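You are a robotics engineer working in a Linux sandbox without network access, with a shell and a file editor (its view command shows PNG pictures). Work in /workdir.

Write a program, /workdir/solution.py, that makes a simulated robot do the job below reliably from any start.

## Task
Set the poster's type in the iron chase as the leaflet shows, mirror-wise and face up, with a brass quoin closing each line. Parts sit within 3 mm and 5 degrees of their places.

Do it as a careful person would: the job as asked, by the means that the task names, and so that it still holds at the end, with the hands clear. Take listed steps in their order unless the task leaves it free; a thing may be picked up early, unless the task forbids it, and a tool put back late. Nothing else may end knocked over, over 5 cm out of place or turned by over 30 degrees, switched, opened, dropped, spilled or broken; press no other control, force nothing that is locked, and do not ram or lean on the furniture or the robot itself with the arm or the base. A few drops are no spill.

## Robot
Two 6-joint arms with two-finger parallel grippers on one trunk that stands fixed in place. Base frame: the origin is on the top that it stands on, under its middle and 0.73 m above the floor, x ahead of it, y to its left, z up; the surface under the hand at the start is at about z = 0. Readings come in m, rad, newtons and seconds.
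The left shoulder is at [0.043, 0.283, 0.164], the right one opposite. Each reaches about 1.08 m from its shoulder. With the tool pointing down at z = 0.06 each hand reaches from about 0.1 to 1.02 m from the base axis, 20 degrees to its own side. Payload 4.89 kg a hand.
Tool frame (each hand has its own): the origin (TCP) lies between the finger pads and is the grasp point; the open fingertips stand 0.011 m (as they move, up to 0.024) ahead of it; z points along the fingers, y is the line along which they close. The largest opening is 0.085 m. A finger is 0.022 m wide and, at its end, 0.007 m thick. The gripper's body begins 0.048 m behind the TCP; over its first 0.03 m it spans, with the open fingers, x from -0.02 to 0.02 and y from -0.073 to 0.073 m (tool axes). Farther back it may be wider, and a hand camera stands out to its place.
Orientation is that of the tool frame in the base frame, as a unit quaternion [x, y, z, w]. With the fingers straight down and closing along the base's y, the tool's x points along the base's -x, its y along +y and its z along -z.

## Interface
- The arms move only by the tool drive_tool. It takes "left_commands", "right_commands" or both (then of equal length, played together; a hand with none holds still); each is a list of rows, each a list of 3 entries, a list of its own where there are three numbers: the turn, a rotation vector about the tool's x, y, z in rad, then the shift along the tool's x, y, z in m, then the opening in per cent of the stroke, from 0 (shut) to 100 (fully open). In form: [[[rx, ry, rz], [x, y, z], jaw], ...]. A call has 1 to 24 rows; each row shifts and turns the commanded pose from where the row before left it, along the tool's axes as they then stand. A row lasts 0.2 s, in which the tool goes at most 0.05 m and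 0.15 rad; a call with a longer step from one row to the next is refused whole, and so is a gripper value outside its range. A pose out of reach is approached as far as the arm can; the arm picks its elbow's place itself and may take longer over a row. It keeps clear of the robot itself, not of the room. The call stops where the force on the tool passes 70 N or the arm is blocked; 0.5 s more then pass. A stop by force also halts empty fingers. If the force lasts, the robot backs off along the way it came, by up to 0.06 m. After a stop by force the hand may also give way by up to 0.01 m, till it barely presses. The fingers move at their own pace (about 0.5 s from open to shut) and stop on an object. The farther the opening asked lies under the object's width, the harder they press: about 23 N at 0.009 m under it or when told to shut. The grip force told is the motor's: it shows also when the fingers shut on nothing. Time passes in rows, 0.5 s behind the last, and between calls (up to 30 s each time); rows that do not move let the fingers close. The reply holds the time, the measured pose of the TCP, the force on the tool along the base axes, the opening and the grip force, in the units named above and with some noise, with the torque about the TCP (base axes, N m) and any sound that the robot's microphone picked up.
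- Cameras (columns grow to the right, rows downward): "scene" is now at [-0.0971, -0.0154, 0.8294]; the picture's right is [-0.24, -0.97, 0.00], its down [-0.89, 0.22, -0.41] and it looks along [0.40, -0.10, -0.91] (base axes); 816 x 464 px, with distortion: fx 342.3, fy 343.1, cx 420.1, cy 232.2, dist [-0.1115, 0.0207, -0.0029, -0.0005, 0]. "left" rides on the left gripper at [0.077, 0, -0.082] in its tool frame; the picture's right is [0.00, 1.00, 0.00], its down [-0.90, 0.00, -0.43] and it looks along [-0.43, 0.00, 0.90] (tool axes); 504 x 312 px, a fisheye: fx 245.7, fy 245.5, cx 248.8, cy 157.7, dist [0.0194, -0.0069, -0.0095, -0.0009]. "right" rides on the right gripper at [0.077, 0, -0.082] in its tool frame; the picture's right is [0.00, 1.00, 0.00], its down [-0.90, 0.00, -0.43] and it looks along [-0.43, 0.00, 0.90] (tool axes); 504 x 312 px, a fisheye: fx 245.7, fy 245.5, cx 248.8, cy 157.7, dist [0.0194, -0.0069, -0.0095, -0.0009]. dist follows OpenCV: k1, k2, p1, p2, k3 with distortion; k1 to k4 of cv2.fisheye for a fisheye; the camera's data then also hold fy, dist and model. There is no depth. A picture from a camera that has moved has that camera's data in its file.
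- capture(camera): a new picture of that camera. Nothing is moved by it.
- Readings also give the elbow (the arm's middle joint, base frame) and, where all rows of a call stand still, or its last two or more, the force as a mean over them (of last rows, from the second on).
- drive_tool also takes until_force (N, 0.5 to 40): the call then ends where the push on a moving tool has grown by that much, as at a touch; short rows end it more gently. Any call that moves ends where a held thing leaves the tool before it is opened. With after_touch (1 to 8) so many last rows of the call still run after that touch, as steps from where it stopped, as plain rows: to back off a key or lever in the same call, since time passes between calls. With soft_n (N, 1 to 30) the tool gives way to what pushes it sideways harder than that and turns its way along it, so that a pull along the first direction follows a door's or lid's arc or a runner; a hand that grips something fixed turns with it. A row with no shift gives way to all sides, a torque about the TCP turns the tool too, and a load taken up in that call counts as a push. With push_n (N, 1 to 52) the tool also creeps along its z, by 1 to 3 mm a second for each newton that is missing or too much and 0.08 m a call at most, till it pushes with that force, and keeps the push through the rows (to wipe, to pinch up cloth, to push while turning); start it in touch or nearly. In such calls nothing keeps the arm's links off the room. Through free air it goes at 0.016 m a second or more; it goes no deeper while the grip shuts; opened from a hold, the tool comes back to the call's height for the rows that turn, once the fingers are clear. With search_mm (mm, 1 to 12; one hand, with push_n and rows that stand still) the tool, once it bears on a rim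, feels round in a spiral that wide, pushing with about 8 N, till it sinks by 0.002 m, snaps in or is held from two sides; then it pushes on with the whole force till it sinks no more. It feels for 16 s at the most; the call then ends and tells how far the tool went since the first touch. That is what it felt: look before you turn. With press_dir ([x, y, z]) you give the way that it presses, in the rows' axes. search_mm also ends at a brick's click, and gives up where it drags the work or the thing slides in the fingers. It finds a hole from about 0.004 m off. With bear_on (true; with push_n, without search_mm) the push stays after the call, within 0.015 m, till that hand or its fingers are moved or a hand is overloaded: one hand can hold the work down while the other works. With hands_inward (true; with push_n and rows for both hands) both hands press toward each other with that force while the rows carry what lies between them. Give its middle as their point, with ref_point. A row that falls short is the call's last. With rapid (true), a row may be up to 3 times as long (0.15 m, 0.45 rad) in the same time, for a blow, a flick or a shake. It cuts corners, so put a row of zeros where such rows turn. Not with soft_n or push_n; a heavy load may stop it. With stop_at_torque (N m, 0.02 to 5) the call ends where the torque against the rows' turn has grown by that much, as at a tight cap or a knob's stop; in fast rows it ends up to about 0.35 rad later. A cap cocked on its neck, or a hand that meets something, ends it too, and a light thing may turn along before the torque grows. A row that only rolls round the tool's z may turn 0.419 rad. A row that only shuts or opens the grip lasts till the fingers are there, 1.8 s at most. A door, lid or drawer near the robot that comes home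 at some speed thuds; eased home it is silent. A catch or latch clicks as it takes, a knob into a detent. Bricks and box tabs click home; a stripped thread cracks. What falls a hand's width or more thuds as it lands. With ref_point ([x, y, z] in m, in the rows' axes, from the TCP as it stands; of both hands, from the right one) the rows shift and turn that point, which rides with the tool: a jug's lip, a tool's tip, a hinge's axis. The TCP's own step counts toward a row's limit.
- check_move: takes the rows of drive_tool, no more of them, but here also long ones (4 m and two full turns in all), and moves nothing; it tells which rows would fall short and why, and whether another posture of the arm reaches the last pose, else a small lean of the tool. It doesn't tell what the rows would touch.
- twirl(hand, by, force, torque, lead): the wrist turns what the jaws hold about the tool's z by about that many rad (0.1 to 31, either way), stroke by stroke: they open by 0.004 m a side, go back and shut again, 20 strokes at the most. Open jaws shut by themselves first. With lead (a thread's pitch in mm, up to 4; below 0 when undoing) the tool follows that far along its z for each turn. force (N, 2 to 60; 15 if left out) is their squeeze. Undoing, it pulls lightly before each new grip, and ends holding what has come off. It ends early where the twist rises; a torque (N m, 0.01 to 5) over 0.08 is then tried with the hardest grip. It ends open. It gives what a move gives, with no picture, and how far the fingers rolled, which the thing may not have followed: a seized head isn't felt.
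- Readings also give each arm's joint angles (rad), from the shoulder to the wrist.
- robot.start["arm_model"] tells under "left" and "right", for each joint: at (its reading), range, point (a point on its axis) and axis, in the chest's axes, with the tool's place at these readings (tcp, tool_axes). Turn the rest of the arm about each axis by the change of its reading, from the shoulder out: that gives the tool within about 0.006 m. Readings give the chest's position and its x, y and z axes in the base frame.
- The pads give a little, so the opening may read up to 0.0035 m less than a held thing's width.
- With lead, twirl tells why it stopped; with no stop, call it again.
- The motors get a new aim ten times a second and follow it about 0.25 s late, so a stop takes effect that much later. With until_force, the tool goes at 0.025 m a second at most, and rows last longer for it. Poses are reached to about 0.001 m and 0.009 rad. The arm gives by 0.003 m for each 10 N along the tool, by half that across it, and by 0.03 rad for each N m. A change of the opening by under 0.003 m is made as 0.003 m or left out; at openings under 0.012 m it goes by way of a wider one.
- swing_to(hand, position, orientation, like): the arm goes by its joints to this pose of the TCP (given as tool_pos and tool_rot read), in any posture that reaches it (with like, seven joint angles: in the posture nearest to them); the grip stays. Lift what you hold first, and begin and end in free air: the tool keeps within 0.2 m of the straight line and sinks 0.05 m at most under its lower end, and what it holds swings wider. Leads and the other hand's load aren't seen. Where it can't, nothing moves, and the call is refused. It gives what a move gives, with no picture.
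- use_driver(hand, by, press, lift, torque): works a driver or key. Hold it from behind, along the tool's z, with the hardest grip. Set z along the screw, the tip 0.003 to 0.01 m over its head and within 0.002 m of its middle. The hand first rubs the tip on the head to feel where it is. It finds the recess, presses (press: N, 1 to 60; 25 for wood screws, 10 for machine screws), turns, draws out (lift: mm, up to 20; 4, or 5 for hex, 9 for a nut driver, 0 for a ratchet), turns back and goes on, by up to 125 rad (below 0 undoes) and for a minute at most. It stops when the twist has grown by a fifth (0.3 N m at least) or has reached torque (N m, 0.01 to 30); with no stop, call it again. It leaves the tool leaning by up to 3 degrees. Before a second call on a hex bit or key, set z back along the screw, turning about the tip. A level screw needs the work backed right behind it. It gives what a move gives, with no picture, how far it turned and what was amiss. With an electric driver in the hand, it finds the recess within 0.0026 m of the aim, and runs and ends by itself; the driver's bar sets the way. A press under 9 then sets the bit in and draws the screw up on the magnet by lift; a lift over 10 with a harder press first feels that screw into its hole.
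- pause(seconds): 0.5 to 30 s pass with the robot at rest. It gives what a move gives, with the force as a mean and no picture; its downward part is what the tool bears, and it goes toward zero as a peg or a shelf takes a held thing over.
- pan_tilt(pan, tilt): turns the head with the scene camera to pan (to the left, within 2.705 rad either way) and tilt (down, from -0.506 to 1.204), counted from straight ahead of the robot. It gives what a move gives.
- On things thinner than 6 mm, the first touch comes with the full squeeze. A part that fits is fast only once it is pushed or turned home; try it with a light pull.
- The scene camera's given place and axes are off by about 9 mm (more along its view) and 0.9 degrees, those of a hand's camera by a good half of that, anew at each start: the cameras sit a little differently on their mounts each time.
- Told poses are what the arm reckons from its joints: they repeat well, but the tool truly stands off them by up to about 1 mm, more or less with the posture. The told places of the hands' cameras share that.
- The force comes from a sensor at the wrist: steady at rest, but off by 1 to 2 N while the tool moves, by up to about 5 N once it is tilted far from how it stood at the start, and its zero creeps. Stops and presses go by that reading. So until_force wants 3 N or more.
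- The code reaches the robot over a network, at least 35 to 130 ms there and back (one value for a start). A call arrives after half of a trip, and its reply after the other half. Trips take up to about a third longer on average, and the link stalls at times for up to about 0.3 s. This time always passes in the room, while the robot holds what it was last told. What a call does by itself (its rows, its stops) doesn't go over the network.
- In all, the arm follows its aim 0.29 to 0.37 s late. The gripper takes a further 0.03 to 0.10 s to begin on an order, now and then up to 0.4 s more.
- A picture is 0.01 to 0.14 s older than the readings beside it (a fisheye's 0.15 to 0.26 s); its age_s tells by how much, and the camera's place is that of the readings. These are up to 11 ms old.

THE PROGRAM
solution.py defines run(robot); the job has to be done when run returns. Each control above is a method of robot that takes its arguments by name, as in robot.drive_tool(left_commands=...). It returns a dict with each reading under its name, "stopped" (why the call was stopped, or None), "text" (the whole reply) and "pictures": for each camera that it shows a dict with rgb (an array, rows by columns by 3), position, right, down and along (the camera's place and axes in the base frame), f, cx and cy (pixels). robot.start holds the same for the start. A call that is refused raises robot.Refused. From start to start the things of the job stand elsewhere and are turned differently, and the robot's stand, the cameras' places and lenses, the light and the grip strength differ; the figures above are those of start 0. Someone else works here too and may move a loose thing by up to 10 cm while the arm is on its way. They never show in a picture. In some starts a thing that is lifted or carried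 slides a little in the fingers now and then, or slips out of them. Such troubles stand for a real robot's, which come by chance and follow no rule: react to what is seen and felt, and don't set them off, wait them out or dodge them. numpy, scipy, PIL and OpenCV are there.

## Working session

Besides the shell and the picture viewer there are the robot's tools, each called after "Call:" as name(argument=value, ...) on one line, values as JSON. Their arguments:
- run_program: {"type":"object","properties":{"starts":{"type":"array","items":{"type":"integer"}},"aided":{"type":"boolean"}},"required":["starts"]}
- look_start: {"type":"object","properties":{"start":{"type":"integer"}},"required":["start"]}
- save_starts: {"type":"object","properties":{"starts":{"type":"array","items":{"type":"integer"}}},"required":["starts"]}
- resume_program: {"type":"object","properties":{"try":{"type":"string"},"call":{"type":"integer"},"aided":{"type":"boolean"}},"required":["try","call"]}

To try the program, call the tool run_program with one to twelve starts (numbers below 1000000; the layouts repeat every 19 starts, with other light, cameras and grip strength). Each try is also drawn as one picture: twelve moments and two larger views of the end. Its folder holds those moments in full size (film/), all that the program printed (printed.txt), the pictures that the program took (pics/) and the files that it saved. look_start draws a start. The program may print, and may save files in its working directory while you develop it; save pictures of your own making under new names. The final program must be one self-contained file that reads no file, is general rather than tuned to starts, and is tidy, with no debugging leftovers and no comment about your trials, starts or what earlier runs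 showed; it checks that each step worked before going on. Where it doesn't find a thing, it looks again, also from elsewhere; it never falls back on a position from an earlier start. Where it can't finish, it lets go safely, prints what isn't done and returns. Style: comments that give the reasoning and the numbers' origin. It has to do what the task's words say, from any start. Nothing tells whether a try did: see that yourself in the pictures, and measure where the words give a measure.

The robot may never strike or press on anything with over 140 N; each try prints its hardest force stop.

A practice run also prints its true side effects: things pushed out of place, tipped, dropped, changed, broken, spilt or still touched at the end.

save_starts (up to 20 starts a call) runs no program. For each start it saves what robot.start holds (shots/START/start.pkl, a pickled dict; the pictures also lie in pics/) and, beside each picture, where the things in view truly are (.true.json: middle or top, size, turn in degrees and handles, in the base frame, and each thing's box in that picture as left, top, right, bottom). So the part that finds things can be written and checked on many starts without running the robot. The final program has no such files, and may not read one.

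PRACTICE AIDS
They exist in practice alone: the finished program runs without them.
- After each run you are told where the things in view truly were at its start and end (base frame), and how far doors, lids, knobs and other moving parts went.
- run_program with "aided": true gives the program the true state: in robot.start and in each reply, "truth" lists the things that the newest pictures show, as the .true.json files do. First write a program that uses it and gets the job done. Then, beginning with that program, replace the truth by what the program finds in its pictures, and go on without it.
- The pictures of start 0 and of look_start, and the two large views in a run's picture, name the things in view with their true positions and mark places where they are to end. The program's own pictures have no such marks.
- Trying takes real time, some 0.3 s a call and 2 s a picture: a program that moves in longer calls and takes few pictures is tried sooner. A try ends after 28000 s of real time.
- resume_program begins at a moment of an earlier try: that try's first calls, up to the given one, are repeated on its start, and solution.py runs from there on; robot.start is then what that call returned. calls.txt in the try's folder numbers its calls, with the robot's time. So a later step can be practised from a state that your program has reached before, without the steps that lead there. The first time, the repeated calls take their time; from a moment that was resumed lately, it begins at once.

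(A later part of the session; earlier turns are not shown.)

```bash
cd /workdir && sed -n 1,520p solution.py
```

```text
"""Sets RODA DE / LEITURA in the iron chase, mirror-wise and face up, with a quoin closing each line.

The head's camera finds the chase and the leaflet, and views of the chase then show how each hand's camera is truly
mounted. The parts are read and located by drawing them into the hands' pictures. Each is taken by its ends, felt
into its channel and against the line, and checked in a picture. One that lies badly is first put down elsewhere,
and one that gets away is looked for and turned face up again.

Lengths are in metres and angles in radians unless a name or comment says otherwise. A pose is a 4x4 matrix.
"""
from collections import Counter
from contextlib import suppress
from dataclasses import dataclass, replace
from functools import cache
from itertools import product

import cv2
import numpy as np
from scipy.ndimage import gaussian_filter1d, map_coordinates
from scipy.optimize import least_squares, minimize
from scipy.spatial.transform import Rotation

MM = 0.001
UP = np.array([0.0, 0.0, 1.0])
HANDS = ("left", "right")


class Trouble(Exception):
    """A step did not work; the message says what was seen or felt."""


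class NoWay(Trouble):
    """An arm cannot get to a pose; it has not moved."""


# ---------------------------------------------------------------------------------------------------------------
# Poses and shapes
# ---------------------------------------------------------------------------------------------------------------

def shift(x=0.0, y=0.0, z=0.0):
    pose = np.eye(4)
    pose[:3, 3] = x, y, z
    return pose


def turn(x=0.0, y=0.0, z=0.0):
    pose = np.eye(4)
    pose[:3, :3] = Rotation.from_rotvec([x, y, z]).as_matrix()
    return pose


def flat(x, y, yaw, z=0.0):
    return shift(x, y, z) @ turn(z=yaw)


def yaw_of(pose):
    return np.arctan2(pose[1, 0], pose[0, 0])


def wrap(angle, period=2 * np.pi):
    return (angle + period / 2) % period - period / 2


def outer(pose, points):
    """Points given in the pose's frame, in the base frame."""
    return np.asarray(points) @ pose[:3, :3].T + pose[:3, 3]


def inner(pose, points):
    """Points given in the base frame, in the pose's frame."""
    return (np.asarray(points) - pose[:3, 3]) @ pose[:3, :3]


def step_between(a, b):
    """Rotation vector and shift that lead from pose a to pose b, in a's axes."""
    step = np.linalg.inv(a) @ b
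    return Rotation.from_matrix(step[:3, :3]).as_rotvec(), step[:3, 3]


def close_to(a, b, length, angle):
    rotation, offset = step_between(a, b)
    return np.linalg.norm(offset) <= length and np.linalg.norm(rotation) <= angle


def box_distance(points, half):
    """Signed distance from a box round the origin (two or three dimensions)."""
    over = np.abs(points[..., :len(half)]) - half
    return np.linalg.norm(np.maximum(over, 0), axis=-1) + np.minimum(over.max(axis=-1), 0)


def segment_distance(points, a, b):
    along = np.clip(((points - a) * (b - a)).sum(-1) / ((b - a) ** 2).sum(-1), 0, 1)
    return np.linalg.norm(points - a - along[..., None] * (b - a), axis=-1)


DOWN = turn(y=np.pi)  # fingers straight down, closing along y


# ---------------------------------------------------------------------------------------------------------------
# The job's things. Sizes were measured in close pictures. A thing's frame stands in the middle of its underside.
# ---------------------------------------------------------------------------------------------------------------

# The leaflet's steps, in their order. In the chase's frame the FRENTE plate lies toward -y; the first line is the
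# channel far from it, and each line runs from +x to -x because type reads mirror-wise.
LINES = (("R", "O", "D", "A", "space", "D", "E", "quoin"), ("L", "E", "I", "T", "U", "R", "A", "quoin"))
LINE_Y = (32.5 * MM, -32.5 * MM)
CHASE_HALF = np.array([122.8, 75.8]) * MM
CHANNEL_HALF = np.array([101.0, 21.5]) * MM  # a full line leaves 1 mm of play along it, and 1 mm across
RAIL_Z, BED_Z = 18 * MM, 8 * MM
PLATE_MIDDLE, PLATE_HALF = np.array([0.0, -65.5]) * MM, np.array([35.2, 6.7]) * MM

# A part's y is its letter's "up"; all are equally long that way.
PART_LENGTH = 42 * MM
WIDTH = {kind: mm * MM for kind, mm in dict(R=27, O=28, D=26.5, A=29, E=24, L=25, I=18, T=28, U=30,
                                            space=20, quoin=20).items()}
BODY_Z, FACE_Z = 20 * MM, 23 * MM  # top of the body, and of the inked relief on it
TAPER, TAPER_HEIGHT = 3.5 * MM, 9 * MM  # a quoin is a wedge: all four sides draw in toward its underside
SAME_BOTH_WAYS = ("O", "I", "space", "quoin")
# Each part's kind and its pose in the chase's frame, in the order of setting, with the lines packed toward +x.
PLACES = [(kind, shift(CHANNEL_HALF[0] - sum(WIDTH[k] for k in line[:i]) - WIDTH[kind] / 2, y, BED_Z))
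          for line, y in zip(LINES, LINE_Y) for i, kind in enumerate(line)]
ALL_KINDS = [kind for kind, _ in PLACES]

# The leaflet's easel leans away from the robot; its frame stands in the middle of its front edge.
LEAFLET_HALF_WIDTH, LEAFLET_HEIGHT, LEAFLET_SLOPE = 0.21, 0.26, np.radians(63)


# ---------------------------------------------------------------------------------------------------------------
# The arms' geometry. Link lengths and joint ranges are those of robot.start["arm_model"]; the left arm mirrors
# the right one. A posture is (base turn, wrist's reach, wrist's height, wrist's pitch, wrist's swing, roll):
# along a straight line between two postures a tool that points down stays so, keeps its height and meets no
# joint's end.
# ---------------------------------------------------------------------------------------------------------------

MIRROR = {"left": np.array([1.0, -1.0, 1.0]), "right": np.ones(3)}
ARM_FOOT = np.array([0.06, -0.42, 0.0])
SHOULDER_Z, SHOULDER_SIDE, ELBOW_SIDE, WRIST_SIDE = 0.164, 0.138, -0.131, 0.127
UPPER_ARM, FOREARM, WRIST_LINK, TOOL_LENGTH = 0.425, 0.392, 0.1, 0.242
JOINT_LOW = np.array([-2.967, -1.658, 0.035, -1.152, 0.3, -3.054]) + 0.03  # the swing is kept off its singular zero
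JOINT_HIGH = np.array([2.967, 1.955, 2.862, 4.765, 2.84, 3.054]) - 0.03
POSTURE_SCALE = np.array([0.5, 1.0, 1.0, 0.3, 0.3, 0.1])  # roughly the metres that the hand moves per unit

# Balls (x, y, z, radius; tool frame) that cover the real hand, its camera and the fingers open round a part ...
HAND_BALLS = np.array([(0, y * 0.032, 0.008, 0.013) for y in (-1, 1)]
                      + [(0, y * 0.042, -0.015, 0.016) for y in (-1, 1)]
                      + [(0, y * 0.048, -0.04, 0.023) for y in (-1, 1)]
                      + [(0, y * 0.04, -0.066, 0.026) for y in (-1, 1)]
                      + [(-0.036, y * 0.014, -0.102, 0.024) for y in (-1, 1)]
                      + [(0.052, 0, -0.1, 0.02), (0.082, 0, -0.099, 0.021)]
                      + [(0, 0, z, 0.041) for z in (-0.105, -0.14, -0.175, -0.21)])
# ... and the wider ones that the robot's own guard keeps clear of its body, as check_move shows them.
GUARD_BALLS = np.array([(0, y * 0.046, 0.004, 0.015) for y in (-1, 1)]
                       + [(0, y * 0.053, -0.054, 0.031) for y in (-1, 1)]
                       + [(0.084, 0, -0.099, 0.02), (-0.026, 0, -0.087, 0.04)]
                       + [(0, 0, z, 0.053) for z in (-0.089, -0.125, -0.16)] + [(0, 0, -0.2, 0.045)])
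# The head's post as capsules (from, to, radius), and the bracket on it, which the guard does not know.
POST = ((np.array([0, 0, 0.0]), np.array([0, 0, 0.04]), 0.05),
        (np.array([-0.005, 0, 0.1]), np.array([-0.1, 0, 0.75]), 0.018),
        (np.array([-0.1, 0, 0.8]), np.array([-0.1, 0, 0.86]), 0.08))
BRACKET_MIDDLE, BRACKET_HALF = np.array([-0.0165, 0, 0.0955]), np.array([0.0885, 0.028, 0.0075])
ROOM_HALF_WIDTH = 0.74  # the table's ends, with a wall close beyond one of them
WALL_BEHIND_LEAFLET = 0.21


def posture_of(hand, pose):
    """The posture (elbow up) that puts the tool at this pose, or None."""
    tool_x, tool_z = pose[:3, 0] * MIRROR[hand], pose[:3, 2] * MIRROR[hand]
    wrist = pose[:3, 3] * MIRROR[hand] - TOOL_LENGTH * tool_z - ARM_FOOT
    sideways = (SHOULDER_SIDE + ELBOW_SIDE + WRIST_SIDE) / np.hypot(*wrist[:2])
    if sideways > 0.95:
        return None
    base = wrap(np.arctan2(wrist[1], wrist[0]) - np.arcsin(sideways))
    ahead, side = np.array([np.cos(base), np.sin(base), 0]), np.array([-np.sin(base), np.cos(base), 0])
    pitch = np.arctan2(-tool_z @ ahead, -tool_z[2])
    link = np.cos(pitch) * ahead - np.sin(pitch) * UP
    wrist = wrist - WRIST_LINK * link
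    return np.array([base, wrist @ ahead, wrist[2] - SHOULDER_Z, pitch, np.arccos(np.clip(tool_z @ side, -1, 1)),
                     np.arctan2(-tool_x @ np.cross(tool_z, link), -tool_x @ link)])


class Skeleton:
    """Where an arm's links are at each of some postures (rows)."""

    def __init__(self, hand, postures):
        base, reach, height, pitch, swing, roll = np.atleast_2d(postures).T[:, :, None]
        elbow = np.arccos(np.clip((reach ** 2 + height ** 2 - UPPER_ARM ** 2 - FOREARM ** 2)
                                  / (2 * UPPER_ARM * FOREARM), -1, 1))
        lift = np.arctan2(reach, height) - np.arctan2(FOREARM * np.sin(elbow), UPPER_ARM + FOREARM * np.cos(elbow))
        joints = np.hstack([base, lift, elbow, lift + elbow - pitch, swing, roll])
        self.in_range = ((joints > JOINT_LOW) & (joints < JOINT_HIGH)).all(axis=1)

        ahead = np.hstack([np.cos(base), np.sin(base), 0 * base])
        side = np.cross(UP, ahead)
        link = np.cos(pitch) * ahead - np.sin(pitch) * UP
        tool_z = np.cos(swing) * side - np.sin(swing) * (np.sin(pitch) * ahead + np.cos(pitch) * UP)
        tool_x = -np.cos(roll) * link - np.sin(roll) * np.cross(tool_z, link)
        foot = ARM_FOOT + 0 * ahead
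        ahead, side, link, tool_z, tool_x, foot = (v * MIRROR[hand] for v in (ahead, side, link, tool_z, tool_x, foot))
        shoulder = foot + SHOULDER_SIDE * side + SHOULDER_Z * UP
        elbow_outside = shoulder + UPPER_ARM * (np.sin(lift) * ahead + np.cos(lift) * UP)
        elbow_inside = elbow_outside + ELBOW_SIDE * side
        wrist1 = shoulder + reach * ahead + height * UP + ELBOW_SIDE * side
        wrist2 = wrist1 + WRIST_SIDE * side
        wrist3 = wrist2 + WRIST_LINK * link
        self.tool = np.tile(np.eye(4), (len(base), 1, 1))
        self.tool[:, :3] = np.stack([tool_x, np.cross(tool_z, tool_x), tool_z, wrist3 + TOOL_LENGTH * tool_z], axis=-1)
        # Capsules as wide as the guard takes them.
        self.trunk = [(foot + 0.02 * UP, foot + 0.183 * UP, 0.094),
                      (shoulder - 0.1 * side, shoulder + 0.013 * side, 0.077), (shoulder, elbow_outside, 0.07)]
        self.limb = [(elbow_inside, elbow_outside, 0.07), (elbow_inside, wrist1, 0.05)]
        self.wrist = [(wrist1 - 0.013 * side, wrist2, 0.046), (wrist2, wrist3, 0.046)]

    def balls(self, capsules, in_tool=np.zeros((0, 4)), count=4):
        """Centres (posture, ball, xyz) and radii of balls strung along capsules and of others fixed to the tool."""
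        centres = [np.linspace(a, b, count, axis=1) for a, b, _ in capsules]
        centres.append(in_tool[:, :3] @ self.tool[:, :3, :3].transpose(0, 2, 1) + self.tool[:, None, :3, 3])
        return np.concatenate(centres, axis=1), np.r_[np.repeat([r for _, _, r in capsules], count), in_tool[:, 3]]


def capsule_gap(balls, capsules):
    centres, radii = balls
    return np.min([(segment_distance(centres, a[..., None, :], b[..., None, :]) - r - radii).min(axis=1)
                   for a, b, r in capsules], axis=0)


def easel_distance(leaflet, points):
    back, across, z = np.moveaxis(inner(leaflet, points), -1, 0)
    return np.max([z * np.cos(LEAFLET_SLOPE) - back * np.sin(LEAFLET_SLOPE), z - LEAFLET_HEIGHT,
                   np.abs(across) - LEAFLET_HALF_WIDTH], axis=0)


class Room:
    """Everything that one arm has to keep clear of, but for the low things on the table."""

    def __init__(self, hand, other_posture, leaflet):
        self.hand, self.leaflet = hand, leaflet
        other = Skeleton(HANDS[hand == "left"], other_posture)
        tool = other.tool[0]
        self.other_arm = other.trunk + other.limb + other.wrist + [
            (outer(tool, (0, 0, -TOOL_LENGTH)), outer(tool, (0, 0, -0.02)), 0.1)]

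    def gap(self, postures, floor):
        """The narrowest gap at each posture; the whole hand also has to stay above the floor height."""
        arm = Skeleton(self.hand, postures)
        guarded, limbs = arm.balls(arm.wrist, GUARD_BALLS), arm.balls(arm.trunk[2:] + arm.limb, count=9)
        gaps = [np.where(arm.in_range, 1.0, -1.0), capsule_gap(guarded, arm.trunk + list(POST)),
                capsule_gap(guarded, self.other_arm), capsule_gap(limbs, self.other_arm + list(POST))]
        for centres, radii in (arm.balls(arm.wrist, HAND_BALLS), limbs):
            nearest = np.min([easel_distance(self.leaflet, centres),
                              box_distance(centres - BRACKET_MIDDLE, BRACKET_HALF),
                              WALL_BEHIND_LEAFLET - inner(self.leaflet, centres)[..., 0],
                              ROOM_HALF_WIDTH - np.abs(centres[..., 1]), centres[..., 2] - floor], axis=0)
            gaps.append((nearest - radii).min(axis=1))
        return np.min(gaps, axis=0)

    def pose_gap(self, *poses):
        """The narrowest gap at these poses of the tool, which may be down at the table."""
        postures = [posture_of(self.hand, pose) for pose in poses]
        return -1.0 if any(p is None for p in postures) else self.gap(np.array(postures), -0.02).min()

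    def route(self, start, goal, floor, margin, rng):
        """Closely spaced postures from start to goal (two random trees grown toward each other), or None."""
        ends = np.array([start, goal])
        end_gaps = self.gap(ends, floor)

        def between(a, b):
            return np.linspace(a, b, 2 + int(np.linalg.norm((b - a) * POSTURE_SCALE) / 0.012))

        def free(a, b):
            # An end in a tight spot cannot have the whole margin, so the demand grows with the distance from it.
            way = between(a, b)
            from_ends = np.linalg.norm((way[:, None] - ends) * POSTURE_SCALE, axis=2)
            demand = np.minimum(margin, (end_gaps - 2 * MM + 0.08 * from_ends).min(axis=1))
            return bool((self.gap(way, floor) >= demand).all())

        corners = [start, goal] if free(start, goal) else None
        trees = [[[start]], [[goal]]]  # each node is kept as its whole way from the root
        for attempt in range(600):
            if corners:
                break
            spread = np.array([0.8, 0.2, 0.15, 0.4, 0.4, 1.2]) * min(1.0, 0.2 + attempt / 100)
            node = start + rng.random() ** (1 + attempt % 2) * (goal - start) + rng.uniform(-1, 1, 6) * spread
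            if self.gap(node, floor)[0] < min(margin, end_gaps.min()):
                continue
            joined = []
            for tree in trees:
                way = min(tree, key=lambda w: np.linalg.norm((w[-1] - node) * POSTURE_SCALE))
                if free(way[-1], node):
                    tree.append(way + [node])
                    joined.append(tree[-1])
            if len(joined) == 2:
                corners = joined[0] + joined[1][-2::-1]
        if not corners:
            return None
        way = np.vstack([between(a, b) for a, b in zip(corners, corners[1:])])
        for _ in range(25 * (len(corners) > 2)):  # pull the way taut
            i, j = sorted(rng.integers(len(way), size=2))
            if j > i + 2 and free(way[i], way[j]):
                way = np.vstack([way[:i], between(way[i], way[j]), way[j + 1:]])
        return way


# ---------------------------------------------------------------------------------------------------------------
# Moving
# ---------------------------------------------------------------------------------------------------------------

STROKE = 0.085
ROWS_PER_CALL = 24
ROW_SHIFT, ROW_TURN = 0.04, 0.13  # a little under the 0.05 m and 0.15 rad that a row may have
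TOUCH_N = 4.0  # the wrist's force reading wanders by 1 to 2 N on the move
TRAVEL_FLOOR = 0.05  # twice a part's height: the hand clears one that lies on another or on the chase
# Where an idle arm waits with its hand high: ahead, turned outward, and turned inward, which swings the
# shoulder's housing to the back and frees the table in front of it.
PARKS = [np.array([base, reach, height, 0, np.pi / 2, 0])
         for base, reach, height in ((-0.3, 0.15, 0.55), (-0.8, 0.15, 0.55), (1.4, 0.12, 0.62))]


class Bot:
    """Moves the arms to poses. drive_tool's rows count from the pose last commanded, so that is kept here."""

    def __init__(self, robot):
        self.robot, self.reading = robot, robot.start
        self.aim = {hand: self.pose(hand) for hand in HANDS}
        self.opening = {hand: STROKE for hand in HANDS}
        self.leaflet = flat(2.0, 0.0, 0.0)  # until it has been seen, the hands stay above its height
        self.rng = np.random.default_rng(0)

    def pose(self, hand):
        pose = shift(*self.reading[hand + "_tool_pos"])
        pose[:3, :3] = Rotation.from_quat(self.reading[hand + "_tool_rot"]).as_matrix()
        return pose

    def posture(self, hand):
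        return posture_of(hand, self.aim[hand])

    def width(self, hand):
        return self.reading[hand + "_grip_width"]

    def room(self, hand, other_posture=None):
        if other_posture is None:
            other_posture = self.posture(HANDS[hand == "left"])
        return Room(hand, other_posture, self.leaflet)

    def rows(self, hand, poses):
        jaw = float(np.clip(100 * self.opening[hand] / STROKE, 0, 100))
        return {hand + "_commands": [[v.tolist() for v in step_between(a, b)] + [jaw]
                                     for a, b in zip([self.aim[hand]] + poses, poses)]}

    def drive(self, hand, poses, **options):
        """Goes through the poses, a row each. Returns why the arm was stopped on the way, or None."""
        for first in range(0, len(poses), ROWS_PER_CALL):
            batch = poses[first:first + ROWS_PER_CALL]
            self.reading = self.robot.drive_tool(**self.rows(hand, batch), **options)
            short = not close_to(batch[-1], self.pose(hand), 12 * MM, 0.05)  # half of that may be lag and drift
            stopped = self.reading["stopped"] or ("the arm fell short" if short else None)
            self.aim[hand] = self.pose(hand) if stopped else batch[-1]
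            if stopped:
                return stopped
        return None

    def settle(self, hand):
        """Lets the arm come to rest and takes its aim anew: a slight error in angle makes it drift over a long way."""
        self.reading = self.robot.pause(seconds=0.5)
        self.aim[hand] = shift(*(self.pose(hand) - self.aim[hand])[:3, 3]) @ self.aim[hand]

    def straight(self, hand, goal, step=ROW_SHIFT, **options):
        start = self.aim[hand]
        rotation, offset = step_between(start, goal)
        count = 1 + int(max(np.linalg.norm(offset) / step, np.linalg.norm(rotation) / min(ROW_TURN, 15 * step)))
        return self.drive(hand, [start @ shift(*offset * part) @ turn(*rotation * part)
                                 for part in np.arange(1, count + 1) / count], **options)

    def feel(self, hand, goal, step=1.5 * MM, force=TOUCH_N):
        """A slow straight move that ends at a touch. Tells whether there was one."""
        return self.straight(hand, goal, step, until_force=force) is not None

    def set_fingers(self, hand, opening):
        self.opening[hand] = opening
        self.drive(hand, [self.aim[hand]])

    def travel(self, hand, goal, floor=TRAVEL_FLOOR):
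        """Goes through free air to a pose or a posture. A way that the robot's guard rejects is planned wider."""
        goal = goal if goal.ndim == 1 else posture_of(hand, goal)
        for margin in (0.025, 0.012, 0.04, 0.006):
            way = self.room(hand).route(self.posture(hand), goal, floor, margin, self.rng)
            if way is None:
                continue
            fine, poses = list(Skeleton(hand, way).tool), [self.aim[hand]]
            for pose, following in zip(fine, fine[1:]):
                if not close_to(poses[-1], following, ROW_SHIFT, ROW_TURN):
                    poses.append(pose)
            poses = poses[1:] + fine[-1:]
            if self.allowed(hand, poses):
                stopped = self.drive(hand, poses)
                if stopped:
                    raise Trouble(f"the {hand} arm was stopped on its way: {stopped}")
                return
        raise NoWay(f"the {hand} arm has no free way")

    def allowed(self, hand, poses):
        """Asks the robot, with the poses thinned out to one call's rows."""
        every = -(-len(poses) // ROWS_PER_CALL)
        return "fall short" not in self.robot.check_move(**self.rows(hand, poses[::-every][::-1]))["text"]

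    def park_for(self, hand, poses, margin):
        """The posture in which the other arm leaves this hand room for the poses (its present one first), or None."""
        present = self.posture(HANDS[hand == "left"])
        parks = sorted(PARKS, key=lambda park: np.abs(park - present).max() > 0.05)
        return next((park for park in parks if self.room(hand, park).pose_gap(*poses) >= margin), None)

    def make_way(self, hand, park):
        """Takes the other arm to its waiting place; this one steps aside first if it is in the way of that."""
        other = HANDS[hand == "left"]
        if np.abs(park - self.posture(other)).max() > 0.05:
            if self.room(other).gap(park, TRAVEL_FLOOR)[0] < 0.03:
                self.travel(hand, PARKS[0])
            self.travel(other, park)


# ---------------------------------------------------------------------------------------------------------------
# Seeing: pictures, and the big things
# ---------------------------------------------------------------------------------------------------------------

GREY_EXCESS = 1.15  # how much more red and blue than green a grey thing has once the table is made neutral


class View:
    """A picture with its camera.

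    The mount (shift, rotation vector; camera axes) corrects the camera's told place. The screens are balls
    (x, y, z, radius) that stand for the robot's own parts, which hide what lies behind them.
    """

    def __init__(self, picture, mount=np.zeros(6), screens=np.zeros((0, 4))):
        self.lens, self.screens = picture, screens
        self.told = shift(*picture["position"])
        axes = np.array([picture[name] for name in ("right", "down", "along")]).T
        self.told[:3, :3] = Rotation.from_matrix(axes).as_matrix()
        self.set_mount(mount)

        # Each camera has its own colour cast, so the channels are scaled till the table has equal ones. Whatever
        # the cast, the table is the greenest thing that is not dark.
        rgb = picture["rgb"].astype(np.float32)
        coarse = cv2.blur(rgb, (9, 9))[::4, ::4].reshape(-1, 3)
        coarse = coarse[coarse[:, 1] > 50]
        ratios = coarse / coarse[:, 1:2]
        other = np.maximum(ratios[:, 0], ratios[:, 2])
        table = np.median(ratios[other <= np.percentile(other, 15)], axis=0)
        table = np.median(ratios[np.linalg.norm(ratios - table, axis=1) < 0.07], axis=0)
        self.red, self.green, self.blue = cv2.split(rgb / table)
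        # Warmth is nil on the table and on all that is grey, white or inked, in shade and in glints alike.
        self.warmth = self.red - self.blue
        # Greyness runs from -1 on the table to +1 on grey and white things.
        excess = cv2.GaussianBlur(np.minimum(self.red, self.blue) / (self.green + 1), (0, 0), 0.8) - 1
        self.greyness = np.clip(excess / 0.06 - 0.8, -1, 1)

    def set_mount(self, mount):
        self.camera = self.told @ shift(*mount[:3]) @ turn(*mount[3:])
        self.eye = self.camera[:3, 3]

    def project(self, points):
        x, y, z = np.moveaxis(inner(self.camera, points), -1, 0)
        k = self.lens["dist"]
        if self.lens["model"] == "fisheye":
            radius = np.hypot(x, y) + 1e-12
            angle = np.minimum(np.arctan2(radius, z), 1.5)
            scale = angle * np.polyval([*k[::-1], 1], angle ** 2) / radius
            x, y = x * scale, y * scale
        else:
            x, y = x / np.maximum(z, 1e-3), y / np.maximum(z, 1e-3)
            r2 = x * x + y * y
            scale = np.polyval([k[4], k[1], k[0], 1], r2)
            x, y = (x * scale + 2 * k[2] * x * y + k[3] * (r2 + 2 * x * x),
                    y * scale + k[2] * (r2 + 2 * y * y) + 2 * k[3] * x * y)
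        return np.stack([self.lens["f"] * x + self.lens["cx"], self.lens["fy"] * y + self.lens["cy"]], axis=-1)

    def clear(self, points):
        """Whether the picture shows these points. A fisheye's corners are black from 1 rad off its axis."""
        pixels, local = self.project(points), inner(self.camera, points)
        clear = (((pixels > 3) & (pixels < np.array(self.green.shape[::-1]) - 4)).all(axis=-1)
                 & (np.arctan2(np.hypot(local[..., 0], local[..., 1]), local[..., 2]) < 0.98))
        clear[clear] = in_sight(self.eye, points[clear], self.screens)
        return clear

    def sample(self, layer, points):
        return read_at(layer, self.project(points))


def in_sight(eye, points, screens):
    rays = points - eye
    lengths = np.linalg.norm(rays, axis=-1, keepdims=True)
    balls = screens[:, :3] - eye
    along = rays / lengths @ balls.T
    pierced = (balls ** 2).sum(axis=1) - along ** 2 < screens[:, 3] ** 2
    return ~(pierced & (along > 0) & (along < lengths)).any(axis=-1)


def read_at(layer, pixels):
    return map_coordinates(layer, [pixels[..., 1], pixels[..., 0]], order=1)


def grid(x_range, y_range, step, z=0.0):
    """The middles of about step-sized cells that fill a rectangle, as (row, column, xyz)."""
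    axes = [np.linspace(low, high, 2 * max(1, round((high - low) / step)) + 1)[1::2]
            for low, high in (x_range, y_range)]
    x, y = np.meshgrid(*axes, indexing="ij")
    return np.stack([x, y, z + 0 * x], axis=-1)


def best_flat_pose(view, patches, places, yaws):
    """Lays a pattern of patches (points, weight: + grey, - table) where the picture agrees with it best, or None."""
    points = np.vstack([p.reshape(-1, 3) for p, _ in patches])
    weights = np.concatenate([np.full(p.size // 3, weight / p.size) for p, weight in patches])
    weights /= np.abs(weights).sum()
    places = places.reshape(-1, 1, 3)
    scores = np.array([view.sample(view.greyness, places + outer(turn(z=yaw), points)) @ weights for yaw in yaws])
    i, j = np.unravel_index(scores.argmax(), scores.shape)
    start = np.r_[places[j, 0, :2], yaws[i]]
    simplex = start + np.vstack([np.zeros(3), np.diag([0.01, 0.01, 0.08])])
    fit = minimize(lambda p: -view.sample(view.greyness, outer(flat(*p), points)) @ weights, start,
                   method="Nelder-Mead", options=dict(initial_simplex=simplex, xatol=3e-4))
```

```bash
cd /workdir && sed -n 520,940p solution.py
```

```text
                   method="Nelder-Mead", options=dict(initial_simplex=simplex, xatol=3e-4))
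    return flat(*fit.x) if -fit.fun > 0.55 else None  # a clear view gives about 0.8


def find_leaflet(view):
    """The leaflet's white foot with the table before it and beside it, or None."""
    half, lean = LEAFLET_HALF_WIDTH, turn(y=-LEAFLET_SLOPE)
    patches = [(outer(lean, grid((0, 0.02), (-half, half), 0.007)[:, ::3]), 3),
               (grid((-0.02, 0), (-half, half), 0.007)[:, ::3], -3)]
    for side, way in product((-1, 1), (-1, 1)):
        strip = grid((0, 0.06), sorted([side * half, side * (half - way * 0.02)]), 0.007)[::2]
        patches.append((outer(lean, strip), way))
    return best_flat_pose(view, patches, grid((0.35, 0.75), (-0.35, 0.35), 0.012), np.radians(np.arange(-18, 19, 3)))


def find_chase(view, places):
    """The grey chase with the table all round it, or None."""
    points = grid((-0.14, 0.14), (-0.092, 0.092), 0.008, RAIL_Z).reshape(-1, 3)
    distance = box_distance(points, CHASE_HALF)
    patches = [(points[(distance < 0) & (distance > -0.016)][::2], 1), (points[distance > 0][::2], -1)]
    pose = best_flat_pose(view, patches, places, np.radians(np.arange(0, 180, 7.5)))
    if pose is None:
        return None
    # The outline is the same both ways round; the yellow plate tells which side is the front.
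    plate = grid(*np.c_[PLATE_MIDDLE - PLATE_HALF, PLATE_MIDDLE + PLATE_HALF], 0.005, RAIL_Z)
    ways = [pose, pose @ turn(z=np.pi)]
    yellow = [view.sample(view.warmth, outer(way, plate)).mean() for way in ways]
    return ways[int(np.argmax(yellow))] if abs(yellow[0] - yellow[1]) > 15 else None


def measure_edges(view, chase, reach):
    """Looks for the chase's upper edges and its plate's within reach pixels of where this pose puts them.

    Returns the points found (chase frame), their pixels, the edges' normals in the picture, and which points lie
    on edges that run across the chase: of those found, and of all that the camera could see.
    """
    eye, found, crosswise = inner(chase, view.eye), [], []
    steps = np.arange(-reach - 2, reach + 2.01, 0.25)
    for (middle, half), normal in product(((np.zeros(2), CHASE_HALF), (PLATE_MIDDLE, PLATE_HALF)),
                                          np.array([(1, 0), (-1, 0), (0, 1), (0, -1)])):
        along, edge = np.abs(normal[::-1]), middle + normal * half
        shares = np.linspace(-1, 1, 2 + int(half @ along / 0.004))[:, None] * (half @ along - 0.004)
        points = np.c_[edge + along * shares, np.full(len(shares), RAIL_Z)]
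        points = points[view.clear(outer(chase, points))]
        outside = (eye[:2] - edge) @ normal
        side_width = view.lens["f"] * RAIL_Z * outside / (outside ** 2 + eye[2] ** 2)  # in pixels, below this edge
        # Each layer rises outward across its edge. The iron's sides mirror the table, so their feet are of no use.
        if half is PLATE_HALF:
            layer = -view.red / 3
        elif side_width > 2.5:
            layer = -view.green / 2
        elif side_width < 0.7:
            layer = view.green - (view.red + view.blue) / (2 * GREY_EXCESS)
        else:
            continue
        pixels = view.project(outer(chase, points))
        tangent = view.project(outer(chase, points + np.r_[along, 0] * 1e-4)) - pixels
        tangent /= np.linalg.norm(tangent, axis=1, keepdims=True)
        across = tangent[:, ::-1] * (-1, 1)
        outward = view.project(outer(chase, points + np.r_[normal, 0] * 1e-4)) - pixels
        across *= np.sign((outward * across).sum(axis=1))[:, None]
        strips = (pixels[:, None, None] + steps[:, None, None] * across[:, None, None]
                  + np.arange(-3, 4)[:, None] * tangent[:, None, None])
        slope = 4 * gaussian_filter1d(read_at(layer, strips).mean(axis=2), 3, axis=1, order=1)
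        peak = 8 + slope[:, 8:-8].argmax(axis=1)
        before, at, after = (slope[np.arange(len(peak)), peak + k] for k in (-1, 0, 1))
        offset = steps[peak] + 0.125 * (before - after) / np.minimum(before - 2 * at + after, -1e-6)
        crosswise.append(np.full(len(points), normal[0] != 0))
        good = (at > 1.2) & (at >= np.maximum(before, after))
        found.append([values[good] for values in (points, pixels + offset[:, None] * across, across, crosswise[-1])])
    return *(np.concatenate(values) for values in zip(*found)), np.concatenate(crosswise)


def edge_misfit(view, chase, edges):
    points, pixels, across = edges[:3]
    return ((view.project(outer(chase, points)) - pixels) * across).sum(axis=1)


def align_chase(view, chase, reaches=(8, 4, 2)):
    """The chase's pose fitted to its edges, and the share of them that agrees, lengthwise or crosswise (the lesser)."""
    change = np.zeros(3)
    for reach in reaches:
        edges = measure_edges(view, chase @ flat(*change), reach)
        change = least_squares(lambda c: np.r_[edge_misfit(view, chase @ flat(*c), edges), c * (30, 30, 5)], change,
                               loss="cauchy", f_scale=max(0.4, reach / 5), x_scale=1e-3).x
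    chase = chase @ flat(*change)
    agreeing = edges[3][np.abs(edge_misfit(view, chase, edges)) < 1]
    return chase, min((agreeing == way).sum() / max((edges[4] == way).sum(), 6) for way in (False, True))


def calibrate(views, chases):
    """A hand camera's true mount and the chase's pose, from views of it and the pose that each suggests alone."""
    def misfit(numbers, all_edges):
        for view in views:
            view.set_mount(numbers[:6])
        chase = flat(*numbers[6:])
        # The last term says that a mount is off by millimetres and hundredths of a radian, as the robot's notes do.
        return np.concatenate([edge_misfit(view, chase, edges) for view, edges in zip(views, all_edges)]
                              + [numbers[:6] * np.repeat([60, 40], 3)])

    numbers = np.r_[np.zeros(6), chases[0][:2, 3], yaw_of(chases[0])]
    for reach, scale in ((5, 5.0), (3, 0.6), (1.5, 0.3)):
        all_edges = [measure_edges(view, chase, reach) for view, chase in zip(views, chases)]
        numbers = least_squares(misfit, numbers, args=(all_edges,), loss="cauchy", f_scale=scale, x_scale=1e-3).x
        error = np.median(np.abs(misfit(numbers, all_edges)))
        chases = [flat(*numbers[6:])] * len(views)
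    return numbers[:6], chases[0], error


# ---------------------------------------------------------------------------------------------------------------
# Seeing: the parts
# ---------------------------------------------------------------------------------------------------------------

def arc(x, y, radius, first, last):
    return [(x + radius * np.cos(a), y + radius * np.sin(a)) for a in np.radians(np.linspace(first, last, 7))]


# The middle lines of the letters as they lie on the blocks (so mirrored), in mm. Strokes are 5.7 mm wide and are
# cut off square 2 mm inside a block's sides and 2.5 mm inside its ends.
STROKES = dict(
    R=[[(8.65, -22), (8.65, 22)], [(14, 15.65), *arc(0.5, 6.5, 9.15, 90, 270), (8.65, -2.65)], [(-1, -4), (-9.6, -22)]],
    O=[[*arc(0, 6.5, 9.15, 0, 180), *arc(0, -6.5, 9.15, 180, 360), (9.15, 6.5)]],
    D=[[(8.4, -22), (8.4, 22)],
       [(14, 15.65), *arc(0, 7.25, 8.4, 90, 180), *arc(0, -7.25, 8.4, 180, 270), (14, -15.65)]],
    A=[[(-10.1, -22), (-0.4, 22)], [(10.1, -22), (0.4, 22)], [(-6, -7.95), (6, -7.95)]],
    E=[[(7.15, -22), (7.15, 22)], [(-14, 15.65), (14, 15.65)], [(-14, -15.65), (14, -15.65)], [(-3.5, 0), (7, 0)]],
    L=[[(7.65, -22), (7.65, 22)], [(-14, -15.65), (14, -15.65)]],
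    I=[[(0, -22), (0, 22)]],
    T=[[(0, -22), (0, 15)], [(-14, 15.65), (14, 15.65)]],
    U=[[(10.15, 22), *arc(0, -5.5, 10.15, 360, 180), (-10.15, 22)]])
PLAIN_HEIGHT = dict(space=19 * MM, quoin=20 * MM)  # the parts without a letter
INK_STEP = 0.25 * MM
BLUR_PX = 1.1  # how far the cameras smear colour
GOOD_MATCH = 0.85


@cache
def ink_map(kind):
    """1 where the face is inked, on a 64 mm square round the part's middle."""
    points = grid((-0.032, 0.032), (-0.032, 0.032), INK_STEP)[..., :2]
    ink = np.zeros(points.shape[:2], bool)
    for line in STROKES.get(kind, ()):
        line = np.array(line) * MM
        ink |= segment_distance(points[:, :, None], line[:-1], line[1:]).min(axis=-1) < 2.85 * MM
    ink &= box_distance(points, (WIDTH[kind] / 2 - 2 * MM, PART_LENGTH / 2 - 2.5 * MM)) < 0
    return cv2.GaussianBlur(ink.astype(np.float32), (0, 0), 1.5)


def half_size(kind):
    return np.array([WIDTH[kind], PART_LENGTH, PLAIN_HEIGHT.get(kind, FACE_Z)]) / 2


@cache
def faces(kind):
    """The outward normals and the offsets of the planes that bound a part's body."""
    x, y, _ = half_size(kind)
    planes = [(0, 0, 1, PLAIN_HEIGHT.get(kind, BODY_Z)), (0, 0, -1, 0)]
    for way in (-1, 1):
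        planes += [(way, 0, 0, x), (0, way, 0, y)]
        if kind == "quoin":
            planes += [(way, 0, -TAPER / TAPER_HEIGHT, x - TAPER), (0, way, -TAPER / TAPER_HEIGHT, y - TAPER)]
    planes = np.float32(planes)
    return planes[:, :3], planes[:, 3]


def on_rails(chase, points):
    x, y, _ = np.moveaxis(np.abs(inner(chase, points)), -1, 0)
    beside_channels = (x > CHANNEL_HALF[0]) | (np.abs(y - LINE_Y[0]) > CHANNEL_HALF[1])
    return (x < CHASE_HALF[0]) & (y < CHASE_HALF[1]) & beside_channels


def on_plate(chase, points, margin):
    return box_distance(inner(chase, points)[..., :2] - PLATE_MIDDLE, PLATE_HALF) < margin


@dataclass(eq=False)
class Part:
    kind: str
    pose: np.ndarray
    match: float = 0.0  # how well the picture that showed it agreed with this, up to 1
    detail: float = 0.0  # how many pixels of that picture lay on its face
    rivals: tuple = ()  # other letters that agreed nearly as well

    def middle(self):
        return outer(self.pose, half_size(self.kind)[2] * UP)

    def corners(self):
        return outer(self.pose, np.array(list(product((-1, 1), (-1, 1), (0, 2)))) * half_size(self.kind))

    def distance(self, points):
        half = half_size(self.kind)
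        return box_distance(inner(self.pose, points) - half[2] * UP, half)

    def upright(self):
        """Whether it stands face up on the table."""
        return self.pose[2, 2] > 0.999 and abs(self.pose[2, 3]) < 1 * MM

    def sits_as(self, other, length=3 * MM, angle=np.radians(5)):
        flips = (0, np.pi) if self.kind in SAME_BOTH_WAYS else (0,)
        return any(close_to(self.pose @ turn(z=flip), other.pose, length, angle) for flip in flips)


def part_around(kind, middle, rotation):
    return Part(kind, shift(*middle) @ rotation @ shift(z=-half_size(kind)[2]))


class Patch:
    """A small square of a view round a point, seen straight on, in which parts are drawn and compared.

    The chase and the known parts are drawn into it beforehand: they may hide some of a part, and a neighbour must
    not pull a fit toward itself.
    """

    def __init__(self, view, middle, step, half, known=(), chase=None):
        sight = middle - view.eye
        self.frame = shift(*middle)
        self.frame[:3, :3] = Rotation.align_vectors([sight], [UP])[0].as_matrix()
        self.view, self.step, self.half = view, step, half
        self.points = outer(self.frame, grid((-half, half), (-half, half), step))
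        self.rays = np.float32(self.points - view.eye)
        pixel = np.linalg.norm(sight) / view.lens["f"]
        self.blur = np.hypot(BLUR_PX * pixel / step, 0.6)
        self.warmth = view.sample(cv2.GaussianBlur(view.warmth, (0, 0), 0.6 * step / pixel), self.points)
        self.backdrop, self.depth = np.zeros_like(self.warmth), np.full_like(self.warmth, 9)  # depth: in ray lengths
        if chase is not None:
            depth = (RAIL_Z - view.eye[2]) / self.rays[..., 2]
            at_rails = view.eye + self.rays * depth[..., None]
            self.depth = np.where(on_rails(chase, at_rails), np.float32(depth), self.depth)
            self.backdrop = self.warmth * on_plate(chase, at_rails, 2 * MM)
        for part in sorted(known, key=lambda part: np.linalg.norm(part.middle() - view.eye)):
            if segment_distance(part.middle(), view.eye, middle + sight) < 1.4 * half + 0.03:
                self.backdrop, self.depth = self.explain(part)[0], np.minimum(self.depth, self.cast(part)[1])

    def cast(self, part):
        """How much of each cell the part's x side, y side, z side and ink fill, and the part's depth there."""
        normals, offsets = faces(part.kind)
        eye = np.float32(inner(part.pose, self.view.eye))
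        rays = np.float32(part.pose[:3, :3].T) @ self.rays.reshape(-1, 3).T
        heights = normals @ eye - offsets
        # A ray is inside once it is through all faces that look toward the eye, and till it meets any other.
        lengths = np.abs(heights)[:, None] / np.maximum(-np.sign(heights)[:, None] * normals @ rays, 1e-6)
        lengths, rays = lengths.reshape(-1, *self.depth.shape), rays.reshape(-1, *self.depth.shape)
        axes = np.abs(normals).argmax(axis=1)
        enters = np.array([lengths[(heights > 0) & (axes == axis)].max(axis=0, initial=-9) for axis in range(3)])
        enter, leave = enters.max(axis=0), lengths[heights <= 0].min(axis=0)
        sharpness = np.float32(0.3 * np.linalg.norm(eye) / self.step)  # edges are a cell wide, so fits see slopes
        sides = np.clip(1 + (enters - enter) * 2 * sharpness, 0, 1)
        body = np.clip(0.5 + (leave - enter) * sharpness, 0, 1) * (enter < self.depth)
        to_face = (np.float32(FACE_Z) - eye[2]) / rays[2]
        face = (eye[:2, None, None] + rays[:2] * to_face + np.float32(0.032)) / INK_STEP - 0.5
        ink = cv2.remap(ink_map(part.kind), face[1], face[0], cv2.INTER_LINEAR)
        ink *= (to_face < self.depth) & (eye[2] > FACE_Z)
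        layers = cv2.merge([*(sides * (body * (1 - ink) / sides.sum(axis=0))), ink])
        return layers, np.where(body > 0.5, enter, np.float32(9))

    def draw(self, part):
        return cv2.GaussianBlur(self.cast(part)[0], (0, 0), self.blur)

    def explain(self, part):
        """The backdrop with the part on it, and the part's layers. Each face's warmth is fitted: light sets it."""
        layers = self.draw(part)
        behind = self.backdrop * (1 - layers.sum(axis=2))
        columns = layers.reshape(-1, 4)
        shades = np.linalg.solve(columns.T @ columns + np.eye(4), columns.T @ (self.warmth - behind).ravel())
        brightest = max(0, shades[np.argmax(shades * columns.sum(axis=0))])
        shades = np.clip(shades, [0.2 * brightest] * 3 + [0], [np.inf] * 3 + [0.3 * brightest])
        return behind + layers @ np.float32(shades), layers

    def match(self, part):
        """Of the contrast round the part that the backdrop does not account for, the share that the part does."""
        drawn, layers = self.explain(part)
        near = cv2.dilate(layers.sum(axis=2), np.ones((5, 5))) > 0.05
        if not near.any():
            return 0.0
        contrast = np.var((self.warmth - self.backdrop * (1 - layers.sum(axis=2)))[near])
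        return (contrast - np.mean((drawn - self.warmth)[near] ** 2)) / (contrast + 1)

    def gains(self, part, small):
        """How much misfit the part, as drawn in the middle of a smaller patch, would take away at each shift."""
        layers = small.draw(part)
        # Of the three sides in view, those that face upward get the most light.
        in_view = np.sign(inner(part.pose, self.view.eye) - UP * half_size(part.kind))
        light = 0.6 + 0.4 * np.maximum(0, in_view * part.pose[2, :3])
        drawn = layers @ np.float32([*light, 0.1])
        covered = cv2.matchTemplate(self.backdrop * (2 * self.warmth - self.backdrop), layers.sum(axis=2), cv2.TM_CCORR)
        return cv2.matchTemplate(self.warmth, drawn, cv2.TM_CCORR) ** 2 / ((drawn ** 2).sum() + 1) - covered

    def cells(self, points, small):
        """The shifts, as gains() counts them, that put the smaller patch's middle on these points."""
        eye, local = inner(self.frame, self.view.eye), inner(self.frame, points)
        across = local[..., :2] * eye[2] / (eye[2] - local[..., 2:])
        last = len(self.warmth) - len(small.warmth)
        return tuple(np.moveaxis(np.clip(np.rint(across / self.step + last / 2), 0, last).astype(int), -1, 0))

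    def material(self, part):
        """What the part is made of. Neither ink nor a glint changes this hue, as both are grey."""
        weights = self.draw(part)[..., 2:].sum(axis=2) ** 6
        redness = self.view.sample(self.view.red - GREY_EXCESS * self.view.green, self.points)
        hue = (weights * redness).sum() / ((weights * self.warmth).sum() + 1)
        return "quoin" if hue < 0.39 else "space" if hue > 0.62 else "wood"


STANDING, SLIDING, FREE = [0, 1, 5], [2], [0, 1, 2, 3, 4, 5]  # of the shifts along x, y, z and the turns


def refine(patches, part, freedoms):
    """Moves the part till it agrees best with the patches (Gauss-Newton); returns the misfit that is left."""
    def moved(numbers):
        step = np.zeros(6)
        step[freedoms] = numbers
        centre = shift(z=half_size(part.kind)[2])
        move = shift(*step[:3] * MM) @ turn(*step[3:] * 0.05)
        return Part(part.kind, part.pose @ centre @ move @ np.linalg.inv(centre))

    def misfit(trial):
        return np.concatenate([(patch.explain(trial)[0] - patch.warmth).ravel() for patch in patches])

    now = misfit(part)
    for _ in range(4 + 2 * len(freedoms)):
        slopes = np.array([misfit(moved(nudge)) - now for nudge in 0.3 * np.eye(len(freedoms))]).T / 0.3
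        change = np.linalg.lstsq(slopes, -now, rcond=1e-3)[0]
        change /= max(1, np.abs(change).max() / 2)
        # Along the line of sight a part changes little, and the plain step falls short.
        trials = [moved(change * stretch) for stretch in (1, 2.5)]
        left, trial = min(((misfit(trial), trial) for trial in trials), key=lambda pair: pair[0] @ pair[0])
        gain = 1 - (left @ left) / (now @ now + 1)
        if gain > 0:
            now, part.pose = left, trial.pose
        if gain < 0.004:
            break
    part.match = np.mean([patch.match(part) for patch in patches])
    return now @ now


def best_trials(views, trials, middles, known, chase, count):
    """Of some (kind, rotation) and middles, the parts that promise to explain the views best, no two alike."""
    centre = middles.mean(axis=0)
    half = 0.032 + np.abs(middles - centre).max()
    pairs = [(Patch(view, centre, 2 * MM, round(half / (2 * MM)) * 2 * MM, known, chase),
              Patch(view, centre, 2 * MM, 0.03)) for view in views]
    cells, scored = [wide.cells(middles, small) for wide, small in pairs], []
    for kind, rotation in trials:
        part = part_around(kind, centre, rotation)
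        gains = sum(wide.gains(part, small)[where] for (wide, small), where in zip(pairs, cells))
        scored.append((gains.max(), part_around(kind, middles[gains.argmax()], rotation)))
    best = []
    for _, part in sorted(scored, key=lambda entry: -entry[0]):
        if len(best) < count and not any(part.kind == other.kind and close_to(part.pose, other.pose, 1, 0.6)
                                         for other in best):
            best.append(part)
    return best


def identify(view, spot, known, chase):
    """The upright part within 15 mm of a spot on the table that explains the picture best."""
    middles, rivals = spot + grid((-0.015, 0.015), (-0.015, 0.015), 1.5 * MM, FACE_Z / 2).reshape(-1, 3), []
    for kinds, count in ((STROKES, 5), (["quoin"], 1)):
        rivals += best_trials([view], [(kind, turn(z=yaw)) for kind in kinds for yaw in
                                       np.radians(np.arange(0, 180 if kind in SAME_BOTH_WAYS else 360, 10))],
                              middles, known, chase, count)
    fine = Patch(view, rivals[0].middle(), 1 * MM, 0.036, known, chase)
    for part in rivals:
        part.pose[2, 3] = 0
    misfits = [refine([fine], part, STANDING) for part in rivals]
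    material = fine.material(rivals[int(np.argmin(misfits))])
    for i, part in enumerate(rivals):
        if (material == "wood") != (part.kind in STROKES):
            misfits[i], part.match = 2 * misfits[i], part.match / 2
        elif material != "wood":
            part.kind = material
    best = rivals[int(np.argmin(misfits))]
    best.rivals = tuple(part.kind for part, misfit in zip(rivals, misfits)
                        if misfit < 1.3 * min(misfits) and part is not best)
    best.detail = cv2.contourArea(np.float32(view.project(best.corners()[[1, 3, 7, 5]])))
    return best


# The ways a part can lie: face up, on a side, on an end, face down.
RESTS = [np.eye(4), turn(y=np.pi / 2), turn(y=-np.pi / 2), turn(x=np.pi / 2), turn(x=-np.pi / 2), turn(y=np.pi)]


def locate_fallen(views, kind, point, known, chase):
    """A part that lies anyhow within 4 cm of a point, perhaps on other things; views from several sides tell how."""
    rests = RESTS[:1] + RESTS[3:4] if kind == "space" else RESTS  # the space is plain and as good as square
    trials = [(kind, turn(z=yaw) @ tilt @ rest) for rest in rests for yaw in np.radians(np.arange(0, 360, 15))
              for tilt in (np.eye(4), turn(x=0.45), turn(x=-0.45), turn(y=0.45), turn(y=-0.45))]
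    for reach, some in ((0.045, trials[::35]), (0.012, trials)):
        middles = np.vstack([grid((-reach, reach), (-reach, reach), 3 * MM, z).reshape(-1, 3)
                             for z in np.arange(9, 46, 4) * MM])
        rivals = best_trials(views, some, middles + point * (1, 1, 0), known, chase, 8)
        point = rivals[0].middle()
    patches = [Patch(view, point, 1.2 * MM, 0.042, known, chase) for view in views]
    return min(rivals, key=lambda part: refine(patches, part, FREE))


def unexplained(view, known, chase, margin):
    """How much warm colour each pixel has that neither a known part nor the chase's plate accounts for."""
    warm = np.clip(view.warmth / (view.green + 10) - 0.2, 0, 0.4)
    plate = outer(chase, [(*PLATE_MIDDLE + PLATE_HALF * way, RAIL_Z) for way in product((-1, 0, 1), (-1, 1))])
    for corners in [plate] + [part.corners() for part in known]:
        outline = cv2.convexHull(np.rint(view.project(corners)).astype(np.int32))
        cv2.polylines(cv2.fillConvexPoly(warm, outline, 0), [outline], True, 0, 2 * margin)
    return warm


def find_parts(view, spots, wanted, known, chase):
    """The parts that stand at the wanted ones of the spots (a 4 mm grid on the table), beside the known ones."""
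    pixels, wanted, parts = view.project(spots + 0.012 * UP), wanted.copy(), []
    for _ in range(30):
        warm = read_at(unexplained(view, [*known, *parts], chase, 2), pixels)
        promise = cv2.GaussianBlur(warm * wanted, (0, 0), 2.5) * wanted
        if promise.max() < 0.06:  # an upright letter gives 0.15 or more
            break
        spot = spots[np.unravel_index(promise.argmax(), promise.shape)]
        wanted &= np.linalg.norm(spots - spot, axis=-1) > 0.012
        part = identify(view, spot, [*known, *parts], chase)
        if part.match < GOOD_MATCH and np.linalg.norm(part.pose[:3, 3] - spot) > 0.008:
            part = identify(view, part.pose[:3, 3], [*known, *parts], chase)
        parts.append(part)
    # The first of two neighbours was fitted while the second was not known.
    for i, part in enumerate(parts):
```

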